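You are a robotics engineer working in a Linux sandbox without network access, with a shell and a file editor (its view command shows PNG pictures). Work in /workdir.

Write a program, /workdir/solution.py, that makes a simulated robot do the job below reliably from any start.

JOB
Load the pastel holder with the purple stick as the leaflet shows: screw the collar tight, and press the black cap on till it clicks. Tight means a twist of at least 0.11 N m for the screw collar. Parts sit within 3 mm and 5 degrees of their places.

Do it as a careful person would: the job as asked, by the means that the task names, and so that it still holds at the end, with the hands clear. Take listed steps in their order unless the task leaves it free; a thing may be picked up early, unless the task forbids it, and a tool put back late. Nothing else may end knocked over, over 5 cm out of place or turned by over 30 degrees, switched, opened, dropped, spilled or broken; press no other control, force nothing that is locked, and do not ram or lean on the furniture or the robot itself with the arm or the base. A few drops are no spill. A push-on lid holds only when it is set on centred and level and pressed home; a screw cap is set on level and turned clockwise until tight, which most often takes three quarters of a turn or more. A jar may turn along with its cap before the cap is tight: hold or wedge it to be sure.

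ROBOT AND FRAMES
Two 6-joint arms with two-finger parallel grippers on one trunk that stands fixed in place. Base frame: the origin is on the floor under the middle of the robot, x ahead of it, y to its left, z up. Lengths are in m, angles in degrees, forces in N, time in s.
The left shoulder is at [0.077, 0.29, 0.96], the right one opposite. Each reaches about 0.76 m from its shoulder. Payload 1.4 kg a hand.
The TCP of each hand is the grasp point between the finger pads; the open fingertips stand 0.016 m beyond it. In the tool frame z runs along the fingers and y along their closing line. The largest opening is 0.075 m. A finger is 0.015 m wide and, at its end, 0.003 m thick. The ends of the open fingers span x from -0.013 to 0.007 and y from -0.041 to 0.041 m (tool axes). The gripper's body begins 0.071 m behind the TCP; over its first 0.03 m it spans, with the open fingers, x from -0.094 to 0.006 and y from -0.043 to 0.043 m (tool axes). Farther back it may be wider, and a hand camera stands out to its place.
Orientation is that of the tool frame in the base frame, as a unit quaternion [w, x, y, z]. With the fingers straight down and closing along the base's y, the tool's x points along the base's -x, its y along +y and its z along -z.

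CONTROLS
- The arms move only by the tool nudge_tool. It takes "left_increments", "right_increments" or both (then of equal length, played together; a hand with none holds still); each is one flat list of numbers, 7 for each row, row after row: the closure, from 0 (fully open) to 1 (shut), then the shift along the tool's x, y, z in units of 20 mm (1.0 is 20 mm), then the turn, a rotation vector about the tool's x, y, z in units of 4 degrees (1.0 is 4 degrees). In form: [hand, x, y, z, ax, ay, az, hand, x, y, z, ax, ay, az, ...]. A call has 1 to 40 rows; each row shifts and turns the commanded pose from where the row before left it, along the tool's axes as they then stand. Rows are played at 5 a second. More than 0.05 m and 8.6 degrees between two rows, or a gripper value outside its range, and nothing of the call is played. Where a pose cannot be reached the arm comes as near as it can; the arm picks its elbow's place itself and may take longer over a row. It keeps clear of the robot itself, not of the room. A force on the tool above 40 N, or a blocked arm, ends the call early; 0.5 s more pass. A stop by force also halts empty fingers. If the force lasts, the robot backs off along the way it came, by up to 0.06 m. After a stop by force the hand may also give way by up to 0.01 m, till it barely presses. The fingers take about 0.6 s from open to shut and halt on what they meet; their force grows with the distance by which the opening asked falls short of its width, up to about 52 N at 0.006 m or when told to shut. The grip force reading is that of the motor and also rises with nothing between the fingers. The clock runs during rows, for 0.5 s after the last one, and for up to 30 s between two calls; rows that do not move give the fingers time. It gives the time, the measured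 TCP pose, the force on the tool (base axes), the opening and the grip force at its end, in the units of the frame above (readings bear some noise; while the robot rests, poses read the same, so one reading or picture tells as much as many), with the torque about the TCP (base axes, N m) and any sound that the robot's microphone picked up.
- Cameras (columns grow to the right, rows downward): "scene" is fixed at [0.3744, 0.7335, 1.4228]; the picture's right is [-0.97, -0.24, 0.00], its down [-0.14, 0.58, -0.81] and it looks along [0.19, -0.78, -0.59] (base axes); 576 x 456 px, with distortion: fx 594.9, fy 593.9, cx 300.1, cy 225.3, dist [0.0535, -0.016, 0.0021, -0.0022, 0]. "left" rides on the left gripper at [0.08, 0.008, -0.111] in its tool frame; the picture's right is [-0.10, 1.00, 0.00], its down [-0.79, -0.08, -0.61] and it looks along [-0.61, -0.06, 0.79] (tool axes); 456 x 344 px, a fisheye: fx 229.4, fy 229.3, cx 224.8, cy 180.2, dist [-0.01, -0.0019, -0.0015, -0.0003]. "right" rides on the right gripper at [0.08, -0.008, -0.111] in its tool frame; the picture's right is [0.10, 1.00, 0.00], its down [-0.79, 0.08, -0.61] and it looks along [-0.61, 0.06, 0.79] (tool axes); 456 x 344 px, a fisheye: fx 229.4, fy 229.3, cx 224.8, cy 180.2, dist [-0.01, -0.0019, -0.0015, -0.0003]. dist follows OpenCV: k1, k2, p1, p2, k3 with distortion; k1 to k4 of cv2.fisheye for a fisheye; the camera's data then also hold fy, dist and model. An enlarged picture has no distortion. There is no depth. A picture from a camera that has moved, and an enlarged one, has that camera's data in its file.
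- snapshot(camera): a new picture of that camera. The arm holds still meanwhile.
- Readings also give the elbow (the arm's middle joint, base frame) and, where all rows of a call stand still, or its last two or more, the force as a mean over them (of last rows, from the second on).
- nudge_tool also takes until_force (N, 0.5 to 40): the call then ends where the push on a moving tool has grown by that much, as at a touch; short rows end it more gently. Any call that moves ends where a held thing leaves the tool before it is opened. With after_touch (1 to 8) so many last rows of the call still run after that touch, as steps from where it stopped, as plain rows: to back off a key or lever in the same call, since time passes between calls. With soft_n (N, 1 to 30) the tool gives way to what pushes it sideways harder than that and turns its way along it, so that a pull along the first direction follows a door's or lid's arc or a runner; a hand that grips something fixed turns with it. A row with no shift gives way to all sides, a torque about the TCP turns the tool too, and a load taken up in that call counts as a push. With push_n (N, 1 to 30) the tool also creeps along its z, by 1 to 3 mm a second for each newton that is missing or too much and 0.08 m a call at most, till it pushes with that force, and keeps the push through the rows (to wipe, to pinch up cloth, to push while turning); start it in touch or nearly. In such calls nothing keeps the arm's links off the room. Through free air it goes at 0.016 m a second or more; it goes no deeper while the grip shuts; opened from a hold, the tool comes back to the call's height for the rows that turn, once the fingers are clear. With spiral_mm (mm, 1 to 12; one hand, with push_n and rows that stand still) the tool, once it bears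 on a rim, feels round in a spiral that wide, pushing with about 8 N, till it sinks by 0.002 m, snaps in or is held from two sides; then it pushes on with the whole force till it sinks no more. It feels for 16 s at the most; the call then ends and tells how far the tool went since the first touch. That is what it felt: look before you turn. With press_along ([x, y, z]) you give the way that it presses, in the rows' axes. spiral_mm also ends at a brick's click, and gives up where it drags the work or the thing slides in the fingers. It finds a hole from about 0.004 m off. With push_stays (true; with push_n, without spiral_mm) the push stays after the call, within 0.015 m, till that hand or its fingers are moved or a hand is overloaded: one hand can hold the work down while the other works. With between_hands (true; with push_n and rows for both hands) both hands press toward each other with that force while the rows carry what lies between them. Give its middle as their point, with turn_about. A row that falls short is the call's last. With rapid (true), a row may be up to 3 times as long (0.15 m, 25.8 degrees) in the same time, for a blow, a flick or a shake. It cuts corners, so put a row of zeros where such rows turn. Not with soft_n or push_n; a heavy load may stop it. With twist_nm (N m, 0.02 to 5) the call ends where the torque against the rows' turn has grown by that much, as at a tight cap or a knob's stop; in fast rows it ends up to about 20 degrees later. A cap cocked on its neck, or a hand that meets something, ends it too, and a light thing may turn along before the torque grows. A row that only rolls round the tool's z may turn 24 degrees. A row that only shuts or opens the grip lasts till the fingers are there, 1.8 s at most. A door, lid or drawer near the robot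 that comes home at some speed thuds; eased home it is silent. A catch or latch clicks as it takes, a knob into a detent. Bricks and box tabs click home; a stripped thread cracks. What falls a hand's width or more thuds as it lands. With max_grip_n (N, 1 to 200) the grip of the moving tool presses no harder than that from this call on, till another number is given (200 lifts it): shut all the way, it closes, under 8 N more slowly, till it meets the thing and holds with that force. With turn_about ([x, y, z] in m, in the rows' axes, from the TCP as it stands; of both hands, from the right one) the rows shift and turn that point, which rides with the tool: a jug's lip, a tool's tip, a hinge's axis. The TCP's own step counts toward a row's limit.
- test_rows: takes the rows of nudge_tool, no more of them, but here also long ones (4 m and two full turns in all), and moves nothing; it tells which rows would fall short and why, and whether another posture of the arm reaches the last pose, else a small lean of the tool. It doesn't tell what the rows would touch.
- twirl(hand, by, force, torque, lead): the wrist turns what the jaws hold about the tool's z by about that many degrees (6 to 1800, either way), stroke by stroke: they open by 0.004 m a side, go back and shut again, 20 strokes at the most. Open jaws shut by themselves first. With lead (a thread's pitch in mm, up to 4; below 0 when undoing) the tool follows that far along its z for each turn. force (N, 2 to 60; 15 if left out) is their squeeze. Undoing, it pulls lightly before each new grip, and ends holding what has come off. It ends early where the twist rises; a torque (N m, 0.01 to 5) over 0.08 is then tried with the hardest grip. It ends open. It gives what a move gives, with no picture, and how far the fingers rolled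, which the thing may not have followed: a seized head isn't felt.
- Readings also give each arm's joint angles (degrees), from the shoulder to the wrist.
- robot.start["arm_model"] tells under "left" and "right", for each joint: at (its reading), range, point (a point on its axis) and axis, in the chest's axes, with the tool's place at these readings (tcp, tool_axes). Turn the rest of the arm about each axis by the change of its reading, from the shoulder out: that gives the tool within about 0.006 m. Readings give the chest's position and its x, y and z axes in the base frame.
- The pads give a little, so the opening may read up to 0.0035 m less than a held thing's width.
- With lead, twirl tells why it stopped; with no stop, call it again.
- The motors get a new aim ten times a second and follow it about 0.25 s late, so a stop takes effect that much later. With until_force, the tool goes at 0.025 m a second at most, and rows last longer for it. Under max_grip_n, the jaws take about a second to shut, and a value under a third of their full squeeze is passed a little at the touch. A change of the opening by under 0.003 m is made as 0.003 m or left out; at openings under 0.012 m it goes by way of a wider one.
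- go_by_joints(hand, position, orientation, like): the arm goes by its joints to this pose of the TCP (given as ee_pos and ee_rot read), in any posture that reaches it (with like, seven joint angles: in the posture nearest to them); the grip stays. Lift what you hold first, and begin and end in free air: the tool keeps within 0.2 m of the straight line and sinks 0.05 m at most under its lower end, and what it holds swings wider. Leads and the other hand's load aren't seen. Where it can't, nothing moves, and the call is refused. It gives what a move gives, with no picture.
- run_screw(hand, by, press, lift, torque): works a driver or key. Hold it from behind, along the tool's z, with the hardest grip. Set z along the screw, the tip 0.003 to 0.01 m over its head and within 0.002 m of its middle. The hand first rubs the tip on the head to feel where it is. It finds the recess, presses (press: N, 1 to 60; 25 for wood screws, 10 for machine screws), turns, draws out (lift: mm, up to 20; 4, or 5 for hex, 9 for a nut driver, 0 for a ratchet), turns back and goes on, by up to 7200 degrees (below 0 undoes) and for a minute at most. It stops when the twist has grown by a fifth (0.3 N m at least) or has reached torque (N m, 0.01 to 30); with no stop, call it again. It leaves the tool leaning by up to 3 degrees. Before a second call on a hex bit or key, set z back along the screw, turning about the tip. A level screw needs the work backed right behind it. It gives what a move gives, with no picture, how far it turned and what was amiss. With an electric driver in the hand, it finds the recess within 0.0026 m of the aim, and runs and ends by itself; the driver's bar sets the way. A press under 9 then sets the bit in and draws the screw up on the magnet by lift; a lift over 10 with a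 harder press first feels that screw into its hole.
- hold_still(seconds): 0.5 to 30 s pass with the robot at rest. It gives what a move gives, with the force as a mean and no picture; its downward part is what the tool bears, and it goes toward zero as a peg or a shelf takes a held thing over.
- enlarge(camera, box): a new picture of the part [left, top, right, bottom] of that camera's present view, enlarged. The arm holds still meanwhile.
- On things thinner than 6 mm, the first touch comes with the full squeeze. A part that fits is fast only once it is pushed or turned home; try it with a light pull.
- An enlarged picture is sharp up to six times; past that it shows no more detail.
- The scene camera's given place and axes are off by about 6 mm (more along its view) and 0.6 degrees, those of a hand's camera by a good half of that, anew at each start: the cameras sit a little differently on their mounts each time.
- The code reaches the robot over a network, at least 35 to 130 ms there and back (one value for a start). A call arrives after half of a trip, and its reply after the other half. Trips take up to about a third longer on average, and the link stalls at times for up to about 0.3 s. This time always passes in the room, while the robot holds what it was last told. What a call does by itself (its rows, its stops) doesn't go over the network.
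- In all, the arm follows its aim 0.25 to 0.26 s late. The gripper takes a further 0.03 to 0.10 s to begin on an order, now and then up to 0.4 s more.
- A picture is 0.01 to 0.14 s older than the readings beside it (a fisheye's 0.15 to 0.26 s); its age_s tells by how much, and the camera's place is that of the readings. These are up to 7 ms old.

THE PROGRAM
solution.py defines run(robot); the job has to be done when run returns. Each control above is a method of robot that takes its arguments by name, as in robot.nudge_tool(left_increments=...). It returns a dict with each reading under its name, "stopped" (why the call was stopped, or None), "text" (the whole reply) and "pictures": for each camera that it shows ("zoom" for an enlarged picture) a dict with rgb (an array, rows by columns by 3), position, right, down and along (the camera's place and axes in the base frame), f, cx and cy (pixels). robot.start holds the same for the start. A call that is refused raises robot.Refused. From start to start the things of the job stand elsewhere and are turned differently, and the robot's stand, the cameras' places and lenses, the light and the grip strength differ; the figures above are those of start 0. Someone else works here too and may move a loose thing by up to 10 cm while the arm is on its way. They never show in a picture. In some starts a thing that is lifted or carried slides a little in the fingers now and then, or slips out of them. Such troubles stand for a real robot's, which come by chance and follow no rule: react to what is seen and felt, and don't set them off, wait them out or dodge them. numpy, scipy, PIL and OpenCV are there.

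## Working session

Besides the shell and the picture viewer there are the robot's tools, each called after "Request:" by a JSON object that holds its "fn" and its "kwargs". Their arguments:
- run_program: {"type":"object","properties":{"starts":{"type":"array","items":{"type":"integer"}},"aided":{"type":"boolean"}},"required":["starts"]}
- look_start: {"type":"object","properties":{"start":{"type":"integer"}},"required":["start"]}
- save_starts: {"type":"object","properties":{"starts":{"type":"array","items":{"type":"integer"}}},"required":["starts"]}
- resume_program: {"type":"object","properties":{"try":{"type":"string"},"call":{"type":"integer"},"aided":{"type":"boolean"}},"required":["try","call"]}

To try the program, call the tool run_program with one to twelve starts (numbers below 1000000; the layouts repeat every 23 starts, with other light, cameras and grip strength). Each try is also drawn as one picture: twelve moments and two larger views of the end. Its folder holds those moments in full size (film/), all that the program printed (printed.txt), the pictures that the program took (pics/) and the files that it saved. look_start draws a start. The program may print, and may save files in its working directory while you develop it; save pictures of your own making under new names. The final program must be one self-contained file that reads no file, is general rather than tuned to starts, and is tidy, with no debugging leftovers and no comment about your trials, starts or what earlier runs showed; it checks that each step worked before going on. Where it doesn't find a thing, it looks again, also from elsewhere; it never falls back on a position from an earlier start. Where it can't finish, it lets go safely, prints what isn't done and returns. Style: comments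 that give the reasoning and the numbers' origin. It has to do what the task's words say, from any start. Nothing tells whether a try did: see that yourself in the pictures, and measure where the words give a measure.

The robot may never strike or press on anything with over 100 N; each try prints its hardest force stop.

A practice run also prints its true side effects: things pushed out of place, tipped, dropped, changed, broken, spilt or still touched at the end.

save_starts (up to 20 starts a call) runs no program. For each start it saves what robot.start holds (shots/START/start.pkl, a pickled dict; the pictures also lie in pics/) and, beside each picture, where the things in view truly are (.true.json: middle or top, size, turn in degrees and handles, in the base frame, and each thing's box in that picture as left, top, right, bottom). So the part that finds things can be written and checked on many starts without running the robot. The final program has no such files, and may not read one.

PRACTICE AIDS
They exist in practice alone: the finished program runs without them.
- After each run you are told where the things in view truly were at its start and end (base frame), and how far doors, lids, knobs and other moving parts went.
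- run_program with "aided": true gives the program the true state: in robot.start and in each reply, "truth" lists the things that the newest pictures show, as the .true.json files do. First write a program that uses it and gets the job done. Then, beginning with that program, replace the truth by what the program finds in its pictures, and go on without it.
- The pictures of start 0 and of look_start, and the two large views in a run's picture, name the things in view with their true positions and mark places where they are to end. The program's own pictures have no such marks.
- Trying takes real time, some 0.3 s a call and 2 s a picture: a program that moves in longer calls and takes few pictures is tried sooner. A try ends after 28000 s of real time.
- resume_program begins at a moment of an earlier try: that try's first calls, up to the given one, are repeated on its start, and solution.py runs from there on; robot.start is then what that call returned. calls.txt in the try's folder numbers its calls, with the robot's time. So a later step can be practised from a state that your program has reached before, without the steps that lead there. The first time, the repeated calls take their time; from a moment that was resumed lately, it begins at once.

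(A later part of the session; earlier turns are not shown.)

```bash
cd /workdir; cat src/d_arm.py
```

```text
# ---------------------------------------------------------------- cameras and arms

class Errors:
    """A linear Kalman filter for the errors of a camera's place and of the arm that carries it."""

    def __init__(self, mean, sd):
        self.x, self.cov = np.array(mean, float), np.diag(np.square(sd))
        self.first_cov = self.cov

    def doubt(self):
        """Takes back most of the trust in the first six errors: the joints' offsets, or a fixed camera's place."""
        self.cov = self.cov + 0.25 * self.first_cov * (np.arange(len(self.x)) < 6)

    def learn(self, B, noise, found, info):
        """found: the twist from the predicted to the fitted camera; info: what the edges gave."""
        S = B @ self.cov @ B.T + noise
        gain = self.cov @ B.T @ np.linalg.inv(S)
        self.x = self.x + gain @ found
        self.cov = self.cov - gain @ (S - np.linalg.inv(np.linalg.inv(S) + info)) @ gain.T


JOINTS = [0, 1, 3, 4, 5, 6]  # of the seven listed angles, the third never moves
SHOULDER, ELBOW, PITCH, SWIVEL = 1, 2, 3, 4
STIFFNESS = np.array([80, 80, 80, 10, 10, 10])  # N m per radian: the torque read against a joint's lag
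MID_POSTURE = np.array([30, 35, 75, 45, 90, 0]) * DEG
OPEN = 0.075


class Arm:
    """Kinematics, calibration and motion of one arm. Poses are true ones unless called 'read'."""

    def __init__(self, rig, hand):
        self.rig, self.hand = rig, hand
        start = rig.reply
        model = start['arm_model'][hand]
        chest = pose(Rotation.from_matrix(np.array(start['chest axes']).T).as_matrix(), start['chest position'])
        self.zero = np.radians(model['at'])[JOINTS]
        self.axes = unit(np.array(model['axis'])[JOINTS]) @ chest[:3, :3].T
        self.points = apply(chest, np.array(model['point'])[JOINTS])
        self.limits = np.radians(model['range'])[JOINTS]
        self.home = chest @ pose(Rotation.from_matrix(np.array(model['tool_axes']).T).as_matrix(), model['tcp'])
        self.base = self.points[0]
        self.side = np.sign(self.base[1])
        # Columns: per joint an offset, a gain, a bow, a sag under load and a backlash; then the
        # base's place and lean, the two long links' lengths and the camera's mount.
        self.errors = Errors(
            np.r_[np.zeros(18), np.array([0, 0, 0.15, 1, 0.5, 0]) * DEG,
                  np.array([0.2, 0.1, 0.03, 0.03, 0.09, 0.07]) * DEG, np.zeros(13)],
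            np.r_[[2 * DEG] * 6, [0.015] * 6, [0.01] * 6, np.array([0.01, 0.2, 0.3, 0.7, 0.7, 0.3]) * DEG,
                  [0.03 * DEG] * 6, [15 * MM] * 3, [1 * DEG] * 2, [2 * MM] * 2,
                  2.5 * MM, 2.5 * MM, 5.5 * MM, [0.3 * DEG] * 3])
        self.command = self.read_pose()
        self.closure = float(np.clip(1 - self.opening / OPEN, 0, 1))
        self.sense = np.zeros(6)  # the way each joint last moved
        self.drag = np.array([0.3, 1.3, 0.9, 0.8, 0.65, 0.55]) * DEG  # the lag of a moving joint
        self.overshoot = np.zeros(6)  # how far the last fine strokes ended from their aim
        self.mounted = False  # whether the camera's place on the hand has been measured

    def reading(self, name):
        return self.rig.reply[f'{self.hand}_{name}']

    @property
    def opening(self):
        return self.reading('opening')

    def read_pose(self):
        w, x, y, z = self.reading('ee_rot')
        return pose(Rotation.from_quat([x, y, z, w]).as_matrix(), self.reading('ee_pos'))

    def read_joints(self):
        """The angles, refined by the tool's position, which is read five times as finely."""
        q = np.radians(self.reading('joint angles'))[JOINTS]
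        T, J, _ = self.forward(q)
        miss = twist_between(T, self.read_pose())
        W = np.r_[[1 / (0.1 * MM)] * 3, [1 / (0.05 * DEG)] * 3]
        A = J * W[:, None]
        return q + np.linalg.solve(A.T @ A + np.eye(6) / (0.05 * DEG) ** 2, A.T @ (W * miss))

    def forward(self, q):
        """The read pose at these angles, its Jacobian and a point on each joint's axis."""
        R, p = np.eye(3), np.zeros(3)
        axes, points = np.empty((6, 3)), np.empty((6, 3))
        for j in range(6):
            axes[j], points[j] = R @ self.axes[j], R @ self.points[j] + p
            R = R @ rot(self.axes[j] * (q[j] - self.zero[j]))
            p = points[j] - R @ self.points[j]
        T = pose(R, p) @ self.home
        return T, np.vstack([np.cross(axes, T[:3, 3] - points).T, axes.T]), points

    def rates(self, q, point):
        """How a point of the tool frame moves per radian of each joint."""
        T, J, _ = self.forward(q)
        return J[:3] + np.cross(J[3:].T, T[:3, :3] @ point).T

    def error_rates(self, q, sense):
        """The tool's twist per unit of each of the arm's errors."""
        T, J, points = self.forward(q)
        # Weights (N) of upper arm, forearm, wrist and hand, at their middles: only their ratios matter.
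        loads = [(15, (points[1] + points[2]) / 2, 1), (10, (points[2] + points[3]) / 2, 2),
                 (5, points[4], 3), (8, T[:3, 3] - 0.11 * T[:3, 2], 5)]
        moment = np.array([sum(w * np.cross(UP, at - points[j]) @ J[3:, j] for w, at, last in loads if last >= j)
                           for j in range(6)])
        off = q - MID_POSTURE
        lean = [np.r_[np.cross(e, T[:3, 3] - self.base), e] for e in np.eye(3)[:2]]
        links = [np.r_[unit(points[j + 1] - points[j]), 0, 0, 0] for j in (1, 2)]
        return np.hstack([J, J * off, J * off ** 2, J * moment, -J * sense, np.eye(6)[:, :3],
                          np.array(lean + links).T])

    def error(self, q, sense):
        return self.error_rates(q, sense) @ self.errors.x[:-6]

    def tool(self):
        """Where the tool truly is."""
        return twisted(self.read_pose(), self.error(self.read_joints(), self.sense))

    def solve(self, read, seed):
        """Joint angles for a read pose, or None."""
        q = np.array(seed, float)
        weight = np.array([1, 1, 1, 0.2, 0.2, 0.2])
        for _ in range(25):
            T, J, _ = self.forward(q)
            miss = twist_between(T, read) * weight
            if norm(miss) < 0.02 * MM:
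                return q
            J = J * weight[:, None]
            step = J.T @ np.linalg.solve(J @ J.T + 1e-5 * np.eye(6), miss)
            q = np.clip(q + step * min(1, 0.5 / np.abs(step).max()), *self.limits.T)
        return None

    def postures(self, reads):
        """Joint angles for many read poses (n x 4 x 4) at once, in closed form; NaN where too far.

        The first joint turns a plane that holds the wrist's middle; three joints bend in that plane.
        """
        up = self.axes[0] * np.sign(self.axes[0][2])
        out = unit(flat(self.points[5] - self.base))
        frame = np.array([out, np.cross(up, out), up])
        wrist_home = self.points[4] + self.axes[4] * ((self.points[5] - self.points[4]) @ self.axes[4])
        reads = np.concatenate([reads, [self.home]])
        wrist = (reads[:, :3, :3] @ apply(inverse(self.home), wrist_home) + reads[:, :3, 3] - self.base) @ frame.T
        yaw = np.arctan2(wrist[:, 1], wrist[:, 0])
        R = Rotation.from_rotvec(-yaw[:, None] * UP).as_matrix() @ frame @ reads[:, :3, :3]
        pitch, swivel = np.arctan2(R[:, 2, 2], R[:, 0, 2]), np.arcsin(np.clip(R[:, 1, 2], -1, 1))
        hinge = np.cos(pitch)[:, None] * R[:, 2] - np.sin(pitch)[:, None] * R[:, 0]
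        roll = -np.arctan2(hinge[:, 1], hinge[:, 0])
        shoulder, elbow, knuckle = ((self.points[1:4] - self.base) @ frame.T) @ [1, 0, 1j]  # in the plane
        wrist = np.hypot(wrist[:, 0], wrist[:, 1]) + 1j * wrist[:, 2]
        span = wrist - np.exp(1j * (pitch - pitch[-1])) * (wrist[-1] - knuckle) - shoulder
        upper, fore, far = abs(elbow - shoulder), abs(knuckle - elbow), np.abs(span)
        with np.errstate(invalid='ignore'):
            lift = np.angle(span) + np.arccos((far ** 2 + upper ** 2 - fore ** 2) / (2 * far * upper))
            drop = np.angle(span) - np.arccos((far ** 2 + fore ** 2 - upper ** 2) / (2 * far * fore))
        q = np.stack([yaw, lift, drop - lift, pitch - drop, swivel, roll], 1)
        z = self.home[:3, 2]
        ways = np.array([up, -frame[1], -frame[1], -frame[1], np.cross(z, frame[1]), z])
        q = self.zero + (q[:-1] - q[-1]) * np.sign((ways * self.axes).sum(1))
        middle = self.limits.mean(1)
        return middle + (q - middle + np.pi) % (2 * np.pi) - np.pi

    def strain(self, poses):
        """0 for an easy posture, 1 at 5 degrees from a joint's stop or at a nearly straight elbow."""
        q = self.postures(poses)
        room = np.minimum(q - self.limits[:, 0], self.limits[:, 1] - q) / DEG
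        room[:, 2] = np.minimum(room[:, 2], (q[:, 2] / DEG - 25) / 1.5)
        room[:, 4] -= 10  # the wrist locks where this joint nears its stops
        return np.nan_to_num((np.maximum(25 - room.min(1), 0) / 20) ** 2, nan=np.inf)

    def joints_for(self, T, seed=None, sense=None):
        """Joint angles that truly put the tool at T, or None."""
        sense = self.sense if sense is None else sense
        if seed is None:
            seed = self.postures(T[None])[0]
            if np.isnan(seed).any():
                return None
        for _ in range(2):
            if seed is None:
                return None
            seed = self.solve(twisted(T, -self.error(seed, sense)), seed)
        return seed

    def place_camera(self, view):
        """Corrects a picture of this hand's camera by what is known of the errors."""
        read, tool = self.read_pose(), self.tool()
        mount = self.errors.x[-6:]
        view.T = tool @ inverse(read) @ view.given @ pose(rot(mount[3:]), mount[:3])
        arm = self.error_rates(self.read_joints(), self.sense)
        arm[:3] += np.cross(arm[3:].T, view.eye - tool[:3, 3]).T
        view.rates = np.hstack([arm, block_diag(view.T[:3, :3], view.T[:3, :3])])

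    def play(self, reads, **options):
        """Commands these read poses, one a row."""
        for first in range(0, len(reads), 40):
            rows = []
            for T in reads[first:first + 40]:
                step = inverse(self.command) @ T
                rows += [self.closure, *(step[:3, 3] / 0.02), *(rotvec(step[:3, :3]) / (4 * DEG))]
                self.command = T
            self.rig.call('nudge_tool', **{f'{self.hand}_increments': [float(v) for v in rows]}, **options)
            short = next((v for k, v in self.rig.reply.items() if 'out of reach' in k), None)
            stopped = self.rig.reply['stopped']
            if stopped or short:
                self.command = self.read_pose()  # after a stop, the robot does the same
                if not stopped:
                    self.rebase()
                raise Trouble(f'the {self.hand} arm was stopped: {stopped or short}')

    def rebase(self):
        """Makes the robot's command the one kept here: rows are relative, and long arcs leave it millimetres off."""
        x, y, z, w = Rotation.from_matrix(self.command[:3, :3]).as_quat()
        self.rig.call('go_by_joints', hand=self.hand, position=self.command[:3, 3].tolist(),
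                      orientation=[float(v) for v in (w, x, y, z)], like=list(self.reading('joint angles')))

    def play_joints(self, path):
        """Commands these joint angles, with rows between where a step would be too long."""
        reads, last = [], self.command
        for q in path:
            T = self.forward(np.clip(q, *self.limits.T))[0]
            reads += between(last, T, 0.045, 8 * DEG)
            last = T
        self.play(reads)

    def follow(self, path, push=None, ramp=(1, 1)):
        """Takes the joints along the path, each led by the lag that its friction causes.

        Without a push, the lead is taken back at the end, so that friction holds each joint in place.
        A push (force, point in the tool frame) is made by stretching each joint's spring by its
        share: a mere shift of the command would push sideways as much as ahead.
        """
        path = np.array([self.read_joints(), *path])
        ahead = np.minimum(np.arange(len(path) - 1) + 4, len(path) - 1)
        travel = path[ahead] - path[np.maximum(ahead - 4, 0)]
        ways = np.where(np.abs(travel) > 0.1 * DEG, np.sign(travel), 0)
        for way in ways:
            self.sense = np.where(way, way, self.sense)
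        commands = list(path[1:] + ways * self.drag)
        if push is None:
            self.play_joints(commands + commands[-1:] + [path[-1]] * 2)
        else:
            force, point = push
            commands = [command + share * self.rates(q, point).T @ force / STIFFNESS
                        for command, q, share in zip(commands, path[1:], np.linspace(*ramp, len(commands)))]
            self.play_joints(commands + commands[-1:])

    def press(self, push, start, end):
        """Changes the push from one share of it to another, from where the tool now is."""
        self.follow([self.read_joints()] * 4, push, (start, end))

    def relax(self):
        self.play_joints([self.read_joints()] * 3)

    def line(self, *targets, step=0.012, turn=4 * DEG):
        """Joint angles along straight lines through the targets."""
        last, q, path = self.tool(), self.read_joints(), []
        sense = self.sense
        for target in targets:
            end = self.joints_for(target, q)
            if end is not None:
                sense = np.where(np.abs(end - q) > 0.1 * DEG, np.sign(end - q), sense)
            for T in between(last, target, step, turn):
                q = self.joints_for(T, q, sense)
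                if q is None:
                    raise Trouble(f'the {self.hand} arm cannot reach {T[:3, 3].round(3)}')
                path.append(q)
            last = target
        return path

    def move(self, *targets, **pace):
        self.follow(self.line(*targets, **pace))

    def miss(self, tip, goal):
        """How far from the goal the shoulder alone would lower the tip (a point in the tool frame)."""
        at, arc = apply(self.tool(), tip), self.rates(self.read_joints(), tip)[:, SHOULDER]
        return norm(at + arc / arc[2] * (goal[2] - at[2]) - goal)

    def aim(self, tip, goal, within):
        """Brings the tip onto the arc on which the shoulder alone lowers it to the goal.

        Small steps of many joints end in stick-slip jumps of millimetres. A single joint that backs
        off by a degree and comes again repeats to 0.2 degrees, and friction holds the others.
        """
        for attempt in range(8):
            if self.miss(tip, goal) < within * (1 + 0.1 * attempt):
                return
            q, at = self.read_joints(), apply(self.tool(), tip)
            rates = self.rates(q, tip)
            arc = rates[:, SHOULDER] / rates[2, SHOULDER]
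            # The wrist's pitch moves the tip in and out, unless the hand is level; then the elbow does.
            reach = PITCH if norm(np.cross(arc, rates[:, PITCH])) > 0.12 else ELBOW
            used = [SHOULDER, reach, SWIVEL]
            step, way = np.zeros(6), np.zeros(6)
            step[used] = np.linalg.solve(rates[:, used], goal - at)
            for joint in used[1:]:
                if abs(step[joint]) * norm(np.cross(arc, rates[:, joint])) > 0.4 * within:
                    way[joint] = -np.sign(rates[2, joint]) if abs(rates[2, joint]) > 0.05 else 1.0
            gap = -step[SHOULDER] * rates[2, SHOULDER]
            step *= np.abs(way)
            if gap < 3 * MM:  # the stroke would end too near the goal's height
                step[SHOULDER] = (5 * MM - gap) / rates[2, SHOULDER]
            lead = self.drag * np.where(way, way, np.sign(step))
            end = q + step + lead - np.abs(way) * self.overshoot
            back = np.where(way, q + way * (np.minimum(way * step, 0) - 0.8 * DEG) - lead, end)
            self.play_joints([back] * 3 + [(back + end) / 2] + [end] * 3)
            self.sense = np.where(lead, np.sign(lead), self.sense)
            self.overshoot += 0.3 * np.abs(way) * np.clip(self.read_joints() - q - step, -DEG, DEG)
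            self.relax()

    def sink(self, tip, height):
        """Lowers the tip by the shoulder alone, with 5 N at most. Returns how far it stays too high."""
        q = self.read_joints()
        down = np.eye(6)[SHOULDER] / -self.rates(q, tip)[2, SHOULDER]  # angles per metre
        left = apply(self.tool(), tip)[2] - height
        asked, most = 0.0, left + 8 * MM
        while left > 1 * MM and asked < most:
            steps = np.linspace(asked, min(asked + max(left, 2 * MM), most), 2 + int(left / (2.5 * MM)))
            asked = steps[-1]
            self.sense[SHOULDER] = np.sign(down[SHOULDER])
            self.play_joints([q + np.sign(down) * self.drag + down * d for d in (*steps, asked)])
            left = apply(self.tool(), tip)[2] - height
        self.relax()
        return left

    def rise(self, height):
        """Lifts the hand by the shoulder alone."""
        q = self.read_joints()
        up = np.eye(6)[SHOULDER] / self.rates(q, np.zeros(3))[2, SHOULDER]
        self.follow([q + up * h for h in np.linspace(0, height, 3 + int(height / 0.008))[1:]])

    def grip(self, opening, force=None, rows=3):
        self.closure = float(np.clip(1 - opening / OPEN, 0, 1))
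        self.play([self.command] * rows, **({'max_grip_n': force} if force else {}))

    def solids(self, berth=0.0):
        """The hand, the forearm and the upper arm, where they are."""
        points = self.forward(self.read_joints())[2]
        links = [Thing(LINK, pose(swing(UP, points[j + 1] - points[j]), points[j])) for j in (SHOULDER, ELBOW)]
        return [Thing(s.shape, s.T, berth) for s in hand_solids(self.opening, self.tool()) + links]


def between(A, B, step, turn):
    """Poses on the straight way from A (left out) to B."""
    twist = twist_between(A, B)
    count = max(1, int(np.ceil(max(norm(twist[:3]) / step, norm(twist[3:]) / turn))))
    return [twisted(A, twist * k / count) for k in range(1, count + 1)]


class Rig:
    """The robot's two arms and three cameras."""

    def __init__(self, robot):
        self.robot, self.reply = robot, robot.start
        self.arms = {hand: Arm(self, hand) for hand in ('left', 'right')}
        self.scene_errors = Errors(np.zeros(6), [10 * MM] * 3 + [0.6 * DEG] * 3)
        self.lenses = {name: View(picture) for name, picture in robot.start['pictures'].items()}
        self.mounts = {hand: inverse(arm.read_pose()) @ self.lenses[hand].given for hand, arm in self.arms.items()}
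        self.balances = {camera: [] for camera in self.lenses}
        self.board = None
        self.sounds = []

    def call(self, name, **arguments):
        try:
            self.reply = getattr(self.robot, name)(**arguments)
        except self.robot.Refused as reason:
            raise Trouble(f'a move was refused: {reason}')
        if self.reply.get('heard'):
            self.sounds.append(str(self.reply['heard']))

    def errors(self, camera):
        return self.arms[camera].errors if camera in self.arms else self.scene_errors

    def place(self, camera, view):
        if camera in self.arms:
            self.arms[camera].place_camera(view)
            view.noise = spread(0.25 * MM, 0.05 * DEG)
        else:
            view.T, view.rates = twisted(view.given, self.scene_errors.x), np.eye(6)
            view.noise = spread(0.02 * MM, 0.002 * DEG)
        view.camera = camera
        view.cov = view.rates @ self.errors(camera).cov @ view.rates.T + view.noise
        view.screens = [s for arm in self.arms.values() for s in arm.solids() if s.gap(view.eye) > 5 * MM]
        return view

    def lens(self, camera):
        """The camera as it stands now, without a new picture."""
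        view = self.lenses[camera]
        if camera in self.arms:
            view.given = self.arms[camera].read_pose() @ self.mounts[camera]
        return self.place(camera, view)

    def balanced(self, view):
        if self.balances[view.camera]:
            view.tint(np.median(self.balances[view.camera], 0))
        return view

    def look(self, camera):
        """A whole picture. Each camera's first three pictures of the mat give its colour cast."""
        view = self.place(camera, View(self.robot.snapshot(camera=camera)['pictures'][camera]))
        if len(self.balances[camera]) < 3 and (gains := white_balance(view)) is not None:
            self.balances[camera].append(gains)
        return self.balanced(view)

    def look_at(self, camera, point, width):
        """An enlarged picture, that wide (m) at the point, but at most six times enlarged."""
        lens = self.lens(camera)
        half = min(max(width / 2 * lens.focal[0] / norm(point - lens.eye), 38), 160)
        middle = np.clip(lens.project(point), half, lens.size - half)
        frame = [int(round(v)) for v in (*(middle - half), *(middle + half))]
        return self.balanced(self.place(camera, View(self.robot.enlarge(camera=camera, box=frame)['pictures']['zoom'])))

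    def calibrate(self, view, things):
        """Learns the camera's errors from the board's outline in this picture.

        False if the picture belies what was known: under half of the outline is where it should
        be, or the camera is off by more than five standard deviations. Nothing is learnt then.
        """
        predicted = view.T.copy()
        doubt = np.sqrt(np.trace(view.cov[3:, 3:]) + np.trace(view.cov[:3, :3]) / 0.3 ** 2) * view.focal[0]
        reaches = np.geomspace(np.clip(3 * doubt, 10, 45), 3, 4)
        info, count, shown = locate_camera(view, lambda eye: board_edges(self.board, eye), wood_step, reaches, things)
        found = twist_between(predicted, view.T)
        if count < max(0.5 * shown, 25) or found @ np.linalg.solve(view.cov, found) > 25:
            view.T = predicted
            return shown < 50
        self.errors(view.camera).learn(view.rates, view.noise, found, info)
        view.cov = np.linalg.inv(np.linalg.inv(view.cov) + info)
        return True

    def board_shift(self, things):
        """How the board has moved on the table, by the scene camera; None if its outline is not near its place."""
        view = self.look('scene')
        # The camera is moved as the board could have, the other way round.
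        rates = np.array([[1, 0, 0, 0, 0, 0], [0, 1, 0, 0, 0, 0], [*np.cross(UP, view.eye - self.board[:3, 3]), *UP]]).T
        view.cov = rates @ np.diag([8 * MM, 8 * MM, 2 * DEG]) ** 2 @ rates.T + view.noise
        before = view.T.copy()
        _, count, shown = locate_camera(view, lambda eye: board_edges(self.board, eye), wood_step, (12, 6, 3), things)
        if shown < 50:
            return np.eye(4)
        if count < 0.35 * shown:
            return None
        moved = before @ inverse(view.T) @ self.board
        return pose(rot(azimuth(moved[:3, 0]) * UP), flat(moved[:3, 3]) + BOARD_Z * UP) @ inverse(self.board)

    def calibrate_mount(self, hand):
        """Learns where the camera sits on its hand from the open fingers' outlines."""
        arm = self.arms[hand]
        tool = arm.tool()
        view = self.look_at(hand, tool[:3, 3] - 0.006 * tool[:3, 2], 0.125)
        rates, noise = view.rates.copy(), spread(0.2 * MM, 0.02 * DEG)
        rates[:, :-6] = 0
        view.cov = rates @ arm.errors.cov @ rates.T + noise
        predicted = view.T.copy()
        info, count, _ = locate_camera(view, lambda eye: finger_edges(tool, arm.opening), dark_step,
                                       (40, 20, 10, 5, 3), screened=False)
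        arm.mounted = count >= 60
        if arm.mounted:
            arm.errors.learn(rates, noise, twist_between(predicted, view.T), info)
```

```bash
cd /workdir; cat src/f_room.py
```

```text
# ---------------------------------------------------------------- the table and what is on it

PARTS = (COLLET, STICK, COLLAR, CAP)  # in the leaflet's order
# The height of each part's middle over the barrel's: the cup is 16 mm deep, the collet's floor 3 mm
# thick, the collar's shoulder comes down on the collet and the cap on the collar's shoulder.
SEATS = {BARREL: 0.0, COLLET: 0.0505, STICK: 0.067, COLLAR: 0.060, CAP: 0.0865}
# The collar rests three turns of 1.5 mm higher before it is screwed down, the cap 1 mm before it clicks.
RESTS = {**SEATS, COLLAR: SEATS[COLLAR] + 0.0045, CAP: SEATS[CAP] + 0.001}
# Each hand's views of its half of the table: a point (from the board's middle), heading, distance and dip.
SURVEY = [((-0.04, 0.12), 0, 0.30, 62), ((0.03, 0.03), -40, 0.30, 45), ((0.04, 0.14), 15, 0.26, 38)]
LITTER = box((-200, 130), (-400, 400), (-8, 55))  # where loose parts may be, as high as the stick
EXACT = spread(0.01 * MM, 0.001 * DEG)
LIKELY, SURE = 30, 55  # evidence for a part; a likely one is kept only till a better is found
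BERTH = 0.025  # on top of the usual margins: the robot itself halts an arm up to 45 mm short of the other


class Room:
    """What is known of the things on the table, and the ways to find it out."""

    def __init__(self, robot):
        self.rig = Rig(robot)
        self.arms = self.rig.arms
        self.leaflet = self.edge = None  # the poses of the leaflet's foot and of the table's near edge
        self.loose = {}                  # the parts that lie about, where they were last seen
        self.strength = {}               # how strongly the pictures spoke for each of them
        self.laid = {}                   # where parts were laid down, and are first looked for
        self.seated = {BARREL: 0.0}      # the parts in the holder, with their heights
        self.held = {}                   # for an arm, its part in the tool frame

    def other(self, arm):
        return self.arms['left' if arm.hand == 'right' else 'right']

    def on_axis(self, shape, height):
        return standing(shape, apply(self.rig.board, SOCKET + (BARREL.half + height) * UP))

    def stack(self):
        return {shape: self.on_axis(shape, height) for shape, height in self.seated.items()}

    def fixtures(self):
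        board = self.rig.board
        return ([Thing(shape, board) for shape in (BOARD, BLOCK, RACK)] + [Thing(LEAFLET, self.leaflet)]
                + [standing(STICK, p) for p in apply(board, RACK_STICKS)])

    def around(self, but=None):
        """All that stands around the holder; the board comes first."""
        return self.fixtures() + [part for shape, part in self.loose.items() if shape is not but]

    def things(self, but=None):
        return self.around(but) + list(self.stack().values())

    def floors(self, point, margin):
        """The heights, of the board's and the mat's, that are found within the margin of the point."""
        out = (np.abs(apply(inverse(self.rig.board), point)[:2]) - BOARD_HALF).max()
        return [z for z, there in ((BOARD_Z, out < margin), (TABLE_Z, out >= -margin)) if there]

    # ------------------------------------------------------------ getting about

    def obstacles(self, arm):
        return self.things() + self.other(arm).solids(BERTH)

    def travel(self, arm, goal):
        load = hand_solids(max(arm.opening, OPEN * (1 - arm.closure))) + ([self.held[arm]] if arm in self.held else [])
        arm.follow(route(arm, goal, load, self.obstacles(arm), Thing(LITTER, self.rig.board)))
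        before = arm.read_pose()
        arm.rebase()
        if norm(twist_between(before, arm.read_pose())[:3]) > 0.7 * MM:
            arm.relax()  # pictures are a quarter of a second old: the next must show the hand at rest

    def park(self, arm):
        """Draws the hand back and outward, out of the other's way and of the scene camera's sight of the board."""
        goal = pose(tool_axes(0.5 * arm.side, 10 * DEG), arm.base + [0.15, 0.08 * arm.side, 0.09])
        if norm(arm.tool()[:3, 3] - goal[:3, 3]) > 0.03:
            self.travel(arm, goal)

    def peer(self, arm, point, heading, distance, dip, keep_off=()):
        """Sends the empty hand to where its camera sees the point; False if there is no such place."""
        spot = viewpoint(arm, point, self.obstacles(arm) + list(keep_off), Thing(LITTER, self.rig.board),
                         heading, distance, dip)
        if spot is not None:
            arm.closure = 0.0
            self.travel(arm, spot)
        return spot is not None

    def orient(self, camera):
        """A picture in which the board's outline corrects what is known of the camera's and its arm's errors.

        If the outline is not where it should be, the board may have moved; if it has not, what
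        was learnt before is doubted.
        """
        errors = self.rig.errors(camera)
        known = errors.cov
        for remedy in (None, self.track_board, errors.doubt):
            if remedy:
                remedy()
            view = self.rig.look(camera)
            if self.rig.calibrate(view, self.things()[1:] + [part.moved(a.tool()) for a, part in self.held.items()]):
                return view
        errors.cov = known
        return view

    # ------------------------------------------------------------ finding

    def locate_board(self):
        """Finds the board roughly. From then on all places are reckoned from it."""
        for camera in ('scene', 'scene', 'left', 'right'):
            score, board = find_board(self.rig.look(camera))
            if score > 0.45:
                self.rig.board = board
                self.leaflet = shifted(board, BOARD_HALF[0] * board[:3, 0])  # till it is seen, as near as it can be
                self.rig.calibrate(self.rig.look('scene'), self.things()[1:])
                return
            for arm in self.arms.values():  # a hand may be in the way
                arm.rise(0.03)
        raise Trouble('the loading board is not to be seen')

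    def track_board(self):
        """The board is loose, and takes along what is on it."""
        shift = self.rig.board_shift(self.things()[1:])
        if shift is None:
            score, board = find_board(self.rig.look('scene'))
            far = norm(board[:3, 3] - self.rig.board[:3, 3]) > 0.01
            shift = board @ inverse(self.rig.board) if score > 0.45 and far else np.eye(4)
        corners = Thing(BOARD, self.rig.board).skin
        if np.abs(apply(shift, corners) - corners).max() > 2 * MM:
            self.loose = {shape: part.moved(shift) if BOARD_Z in self.floors(part.at, 0) else part
                          for shape, part in self.loose.items()}
            self.rig.board = shift @ self.rig.board

    def survey(self):
        """Pictures of the table from six places and from the scene camera."""
        views = []
        for arm in self.arms.values():
            self.park(self.other(arm))
            for (x, y), heading, distance, dip in SURVEY:
                point = apply(self.rig.board, [x, y * arm.side, 0])
                if self.peer(arm, point, heading * arm.side * DEG, distance, dip * DEG):
                    if not arm.mounted:
                        self.rig.calibrate_mount(arm.hand)
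                    views.append(self.orient(arm.hand))
        self.park(arm)
        views.append(self.orient('scene'))
        if self.edge is None:
            things = [t for t in self.things()[1:] if t.shape is not LEAFLET]
            score, foot = find_border(views, self.rig.board, things, paper, 0.09, 0.3)
            self.leaflet = foot if score > 0.3 else self.leaflet
            self.edge = find_border(views, self.rig.board, things, mat, -0.3, -0.115)[1]
        return views

    def on_table(self, points, width):
        """Which points lie between the table's edge and the leaflet, within that width beside the board's middle."""
        beyond = apply(inverse(self.leaflet), points)
        return ((np.abs(apply(inverse(self.rig.board), points)[..., 1]) < width)
                & (apply(inverse(self.edge), points)[..., 0] > 0.005)
                & ((beyond[..., 0] < -0.004) | ((np.abs(beyond[..., 1]) > 0.24) & (beyond[..., 0] < 0.1))))

    def certainty(self, shape):
        return self.strength.get(shape, SURE) if shape in self.loose else 0.0

    def search(self, width):
        """Surveys the table and inspects each spot that looks like a part whose place is not known."""
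        views = self.survey()
        fixed = self.fixtures()[1:] + list(self.stack().values())
        for kind in ((STICK,), (CAP,), (COLLAR, COLLET)):
            spots = [spot for _, spot in blobs(views, kind[0], fixed, lambda points: self.on_table(points, width))[:8]]
            for shape in kind:
                if shape in self.loose and not any(norm(flat(spot - self.loose[shape].at)) < 0.03 for spot in spots):
                    del self.loose[shape]
            for spot in spots:
                missing = [shape for shape in kind if shape not in self.seated and self.certainty(shape) < SURE]
                if missing and not any(part.gap(spot) < 0.012 for part in self.loose.values()):
                    self.inspect(missing, spot)

    def glance(self, arm, point, heading, dip):
        """An enlarged picture of the point from about that heading, in a list; empty if the arm cannot get there."""
        self.park(self.other(arm))
        if not self.peer(arm, point, heading, 0.21, dip):
            return []
        self.orient(arm.hand)
        return [self.rig.look_at(arm.hand, point, 0.11)]

    def inspect(self, shapes, point):
        """Looks closely at the spot from two sides, and notes which of these parts is there, and how."""
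        arm = min(self.arms.values(), key=lambda a: norm(point - a.base))
        views = [view for turn in (35, -35)
                 for view in self.glance(arm, point, azimuth(point - arm.base) + turn * arm.side * DEG, 50 * DEG)]
        if not views:
            return
        strength, share, part = recognise(views, shapes, point, 0.028, self.floors(point, 0.035), self.things())
        if strength < max(LIKELY, self.certainty(part.shape)) or share < 0.45:
            return
        vote = upright_vote(views, part)
        for arm in (arm, self.other(arm)):
            if abs(vote) < 1:  # the cap's ends are told along its axis, the collet's across it
                away = flat(part.axis) if part.shape is CAP else np.cross(UP, part.axis)
                more = self.glance(arm, part.at, azimuth(away * np.sign(away @ (part.at - arm.base))), 40 * DEG)
                for view in more:
                    view.screens += self.things()
                    vote += upright_vote([view], self.refit(view, part))
        if part.shape is STICK:  # its ends are alike: the higher one, or the nearer, is easier to take
            vote = np.sign(part.axis @ (UP - 0.3 * unit(flat(part.at - arm.base))))
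        part = standing(part.shape, part.at, part.axis * (-1 if vote < -0.3 else 1))
        settle(views, part, 0.003, 0.1 * MM)
        self.loose[part.shape], self.strength[part.shape] = part, strength

    @staticmethod
    def refit(view, part):
        """The part as this view has it; the camera's height over the table is known to a millimetre."""
        seen = Thing(part.shape, part.T)
        view.cov = EXACT
        settle([view], seen, 0.012, 1 * MM)
        return seen

    def find(self, shape):
        """Where the part lies; the search goes wider each time."""
        if shape in self.laid:
            self.inspect([shape], self.laid.pop(shape))
        for width in (0.36, 0.45, 0.55):
            if shape not in self.loose:
                self.search(width)
        if shape not in self.loose:
            raise Trouble(f'the {shape.name} is nowhere to be seen')
        return self.loose[shape]

    def confirm(self, arm, part):
        """The part as the hand over it sees it; None if it is no longer there."""
        view = self.rig.look_at(arm.hand, part.at, 2 * part.shape.half + 0.045)
        view.screens += self.things(part.shape)
        if len(shown_edges(view, part, ())[0]) < 50:
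            return part
        seen = self.refit(view, part)
        return seen if evidence([view], seen, ())[1] > 0.33 else None

    # ------------------------------------------------------------ measuring at the holder

    def watch(self, arm, point):
        """Sends the other hand to look at the point across this hand's sight, and leaves this one room to come down."""
        helper, tool = self.other(arm), arm.tool()
        heading = azimuth(point - self.rig.lens(arm.hand).eye) - helper.side * 90 * DEG
        lower = [Thing(s.shape, s.T, BERTH) for s in hand_solids(arm.opening, shifted(tool, -0.05 * UP))[4:]]
        if not self.peer(helper, point, heading, 0.22, 25 * DEG, lower):
            raise Trouble('no second view of the holder can be had')
        self.orient(helper.hand)

    def measure(self, arm, stack, guesses):
        """Fits the holder and one more part to both hands' pictures, placed as this arm has them.

        The guesses (part, covariance) are tried till one fits well: a true fit meets half of the
        part's edge points or more, a false one under 0.4 of them. Returns the part, or None.
        """
        low, high = stack[BARREL].end(1) - 0.025 * UP, max((part.end(1) for part, _ in guesses), key=lambda p: p[2])
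        views = [self.rig.look_at(a.hand, (low + high) / 2, high[2] - low[2] + 0.025) for a in (arm, self.other(arm))]
        views[0].cov = EXACT
        views[1].cov = views[1].cov + spread(2 * MM, 0.3 * DEG)
        # The parts stray together with the barrel's foot, and each a little within its play.
        foot = stack[BARREL].end(-1)
        ride = np.vstack([np.block([[np.eye(3), np.cross(np.eye(3), t.at - foot).T], [np.zeros((3, 3)), np.eye(3)]])
                          for t in stack.values()])
        play = [spread(0.3 * MM, (1.5 if shape is STICK else 0.5) * DEG) for shape in stack]
        stack_cov = ride @ spread(3 * MM, 1.0 * DEG) @ ride.T + block_diag(*play)
        movers = [*stack.values(), *views]
        before, fits = [m.T for m in movers], []
        for part, cov in guesses:
            for mover, T in zip(movers, before):
                mover.T = T
            share = fit_things(views, [part, *stack.values()], block_diag(cov, stack_cov), 0.01)[0]
            fits.append((share, part, [m.T for m in movers]))
            if share > 0.55:
                break
        share, part, after = max(fits, key=lambda fit: fit[0])
        for mover, T in zip(movers, after if share > 0.42 else before):
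            mover.T = T
        if share <= 0.42:
            return None
        for view in views:
            view.screens += stack.values()
        return standing(part.shape, part.at, -part.axis) if upright_vote(views, part) < -1 else part

    def gauge(self, arm, stack):
        """Measures the held part, which may have slid down in the fingers, and the holder's parts under it."""
        tool = arm.tool()
        R = block_diag(tool[:3, :3], tool[:3, :3])
        guesses = [(self.held[arm].moved(shifted(tool, -slide * MM * UP)),
                    R @ spread(np.array([shift, 0.7, shift]) * MM, np.array([1, tilt, 1]) * DEG) @ R.T)
                   for slide, shift, tilt in ((0, 2, 4), (6, 4, 6), (12, 4, 6), (18, 4, 6), (0, 5, 12))]
        part = self.measure(arm, stack, guesses)
        if part is not None:
            self.held[arm] = part.moved(inverse(tool))
        return part is not None

    def seat_of(self, shape):
        """The part as it sits on the holder and its height over the barrel; (None, None) if it is not there."""
        stack = {s: thing for s, thing in self.stack().items() if s is not shape}
        height = self.seated.get(shape, RESTS[shape])
        part = self.on_axis(shape, height)
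        arms = sorted(self.arms.values(), key=lambda a: norm(a.tool()[:3, 3] - part.at))
        for arm in arms:
            lens = self.rig.lens(arm.hand)
            if norm(lens.eye - part.at) > 0.28 or not lens.sees(np.array([part.end(-1), part.end(1)])).all():
                self.peer(arm, part.at, -arm.side * 45 * DEG, 0.22, 25 * DEG)
                self.orient(arm.hand)
        guesses = [(self.on_axis(shape, height + higher * MM), spread(3 * MM, tilt * DEG))
                   for higher, tilt in ((0, 3), (8, 8), (16, 8))]
        part = self.measure(arms[0], stack, guesses)
        height = -np.inf if part is None else (part.at - stack[BARREL].at) @ stack[BARREL].axis
        return (part, height) if height > SEATS[shape] - 3 * MM else (None, None)
```

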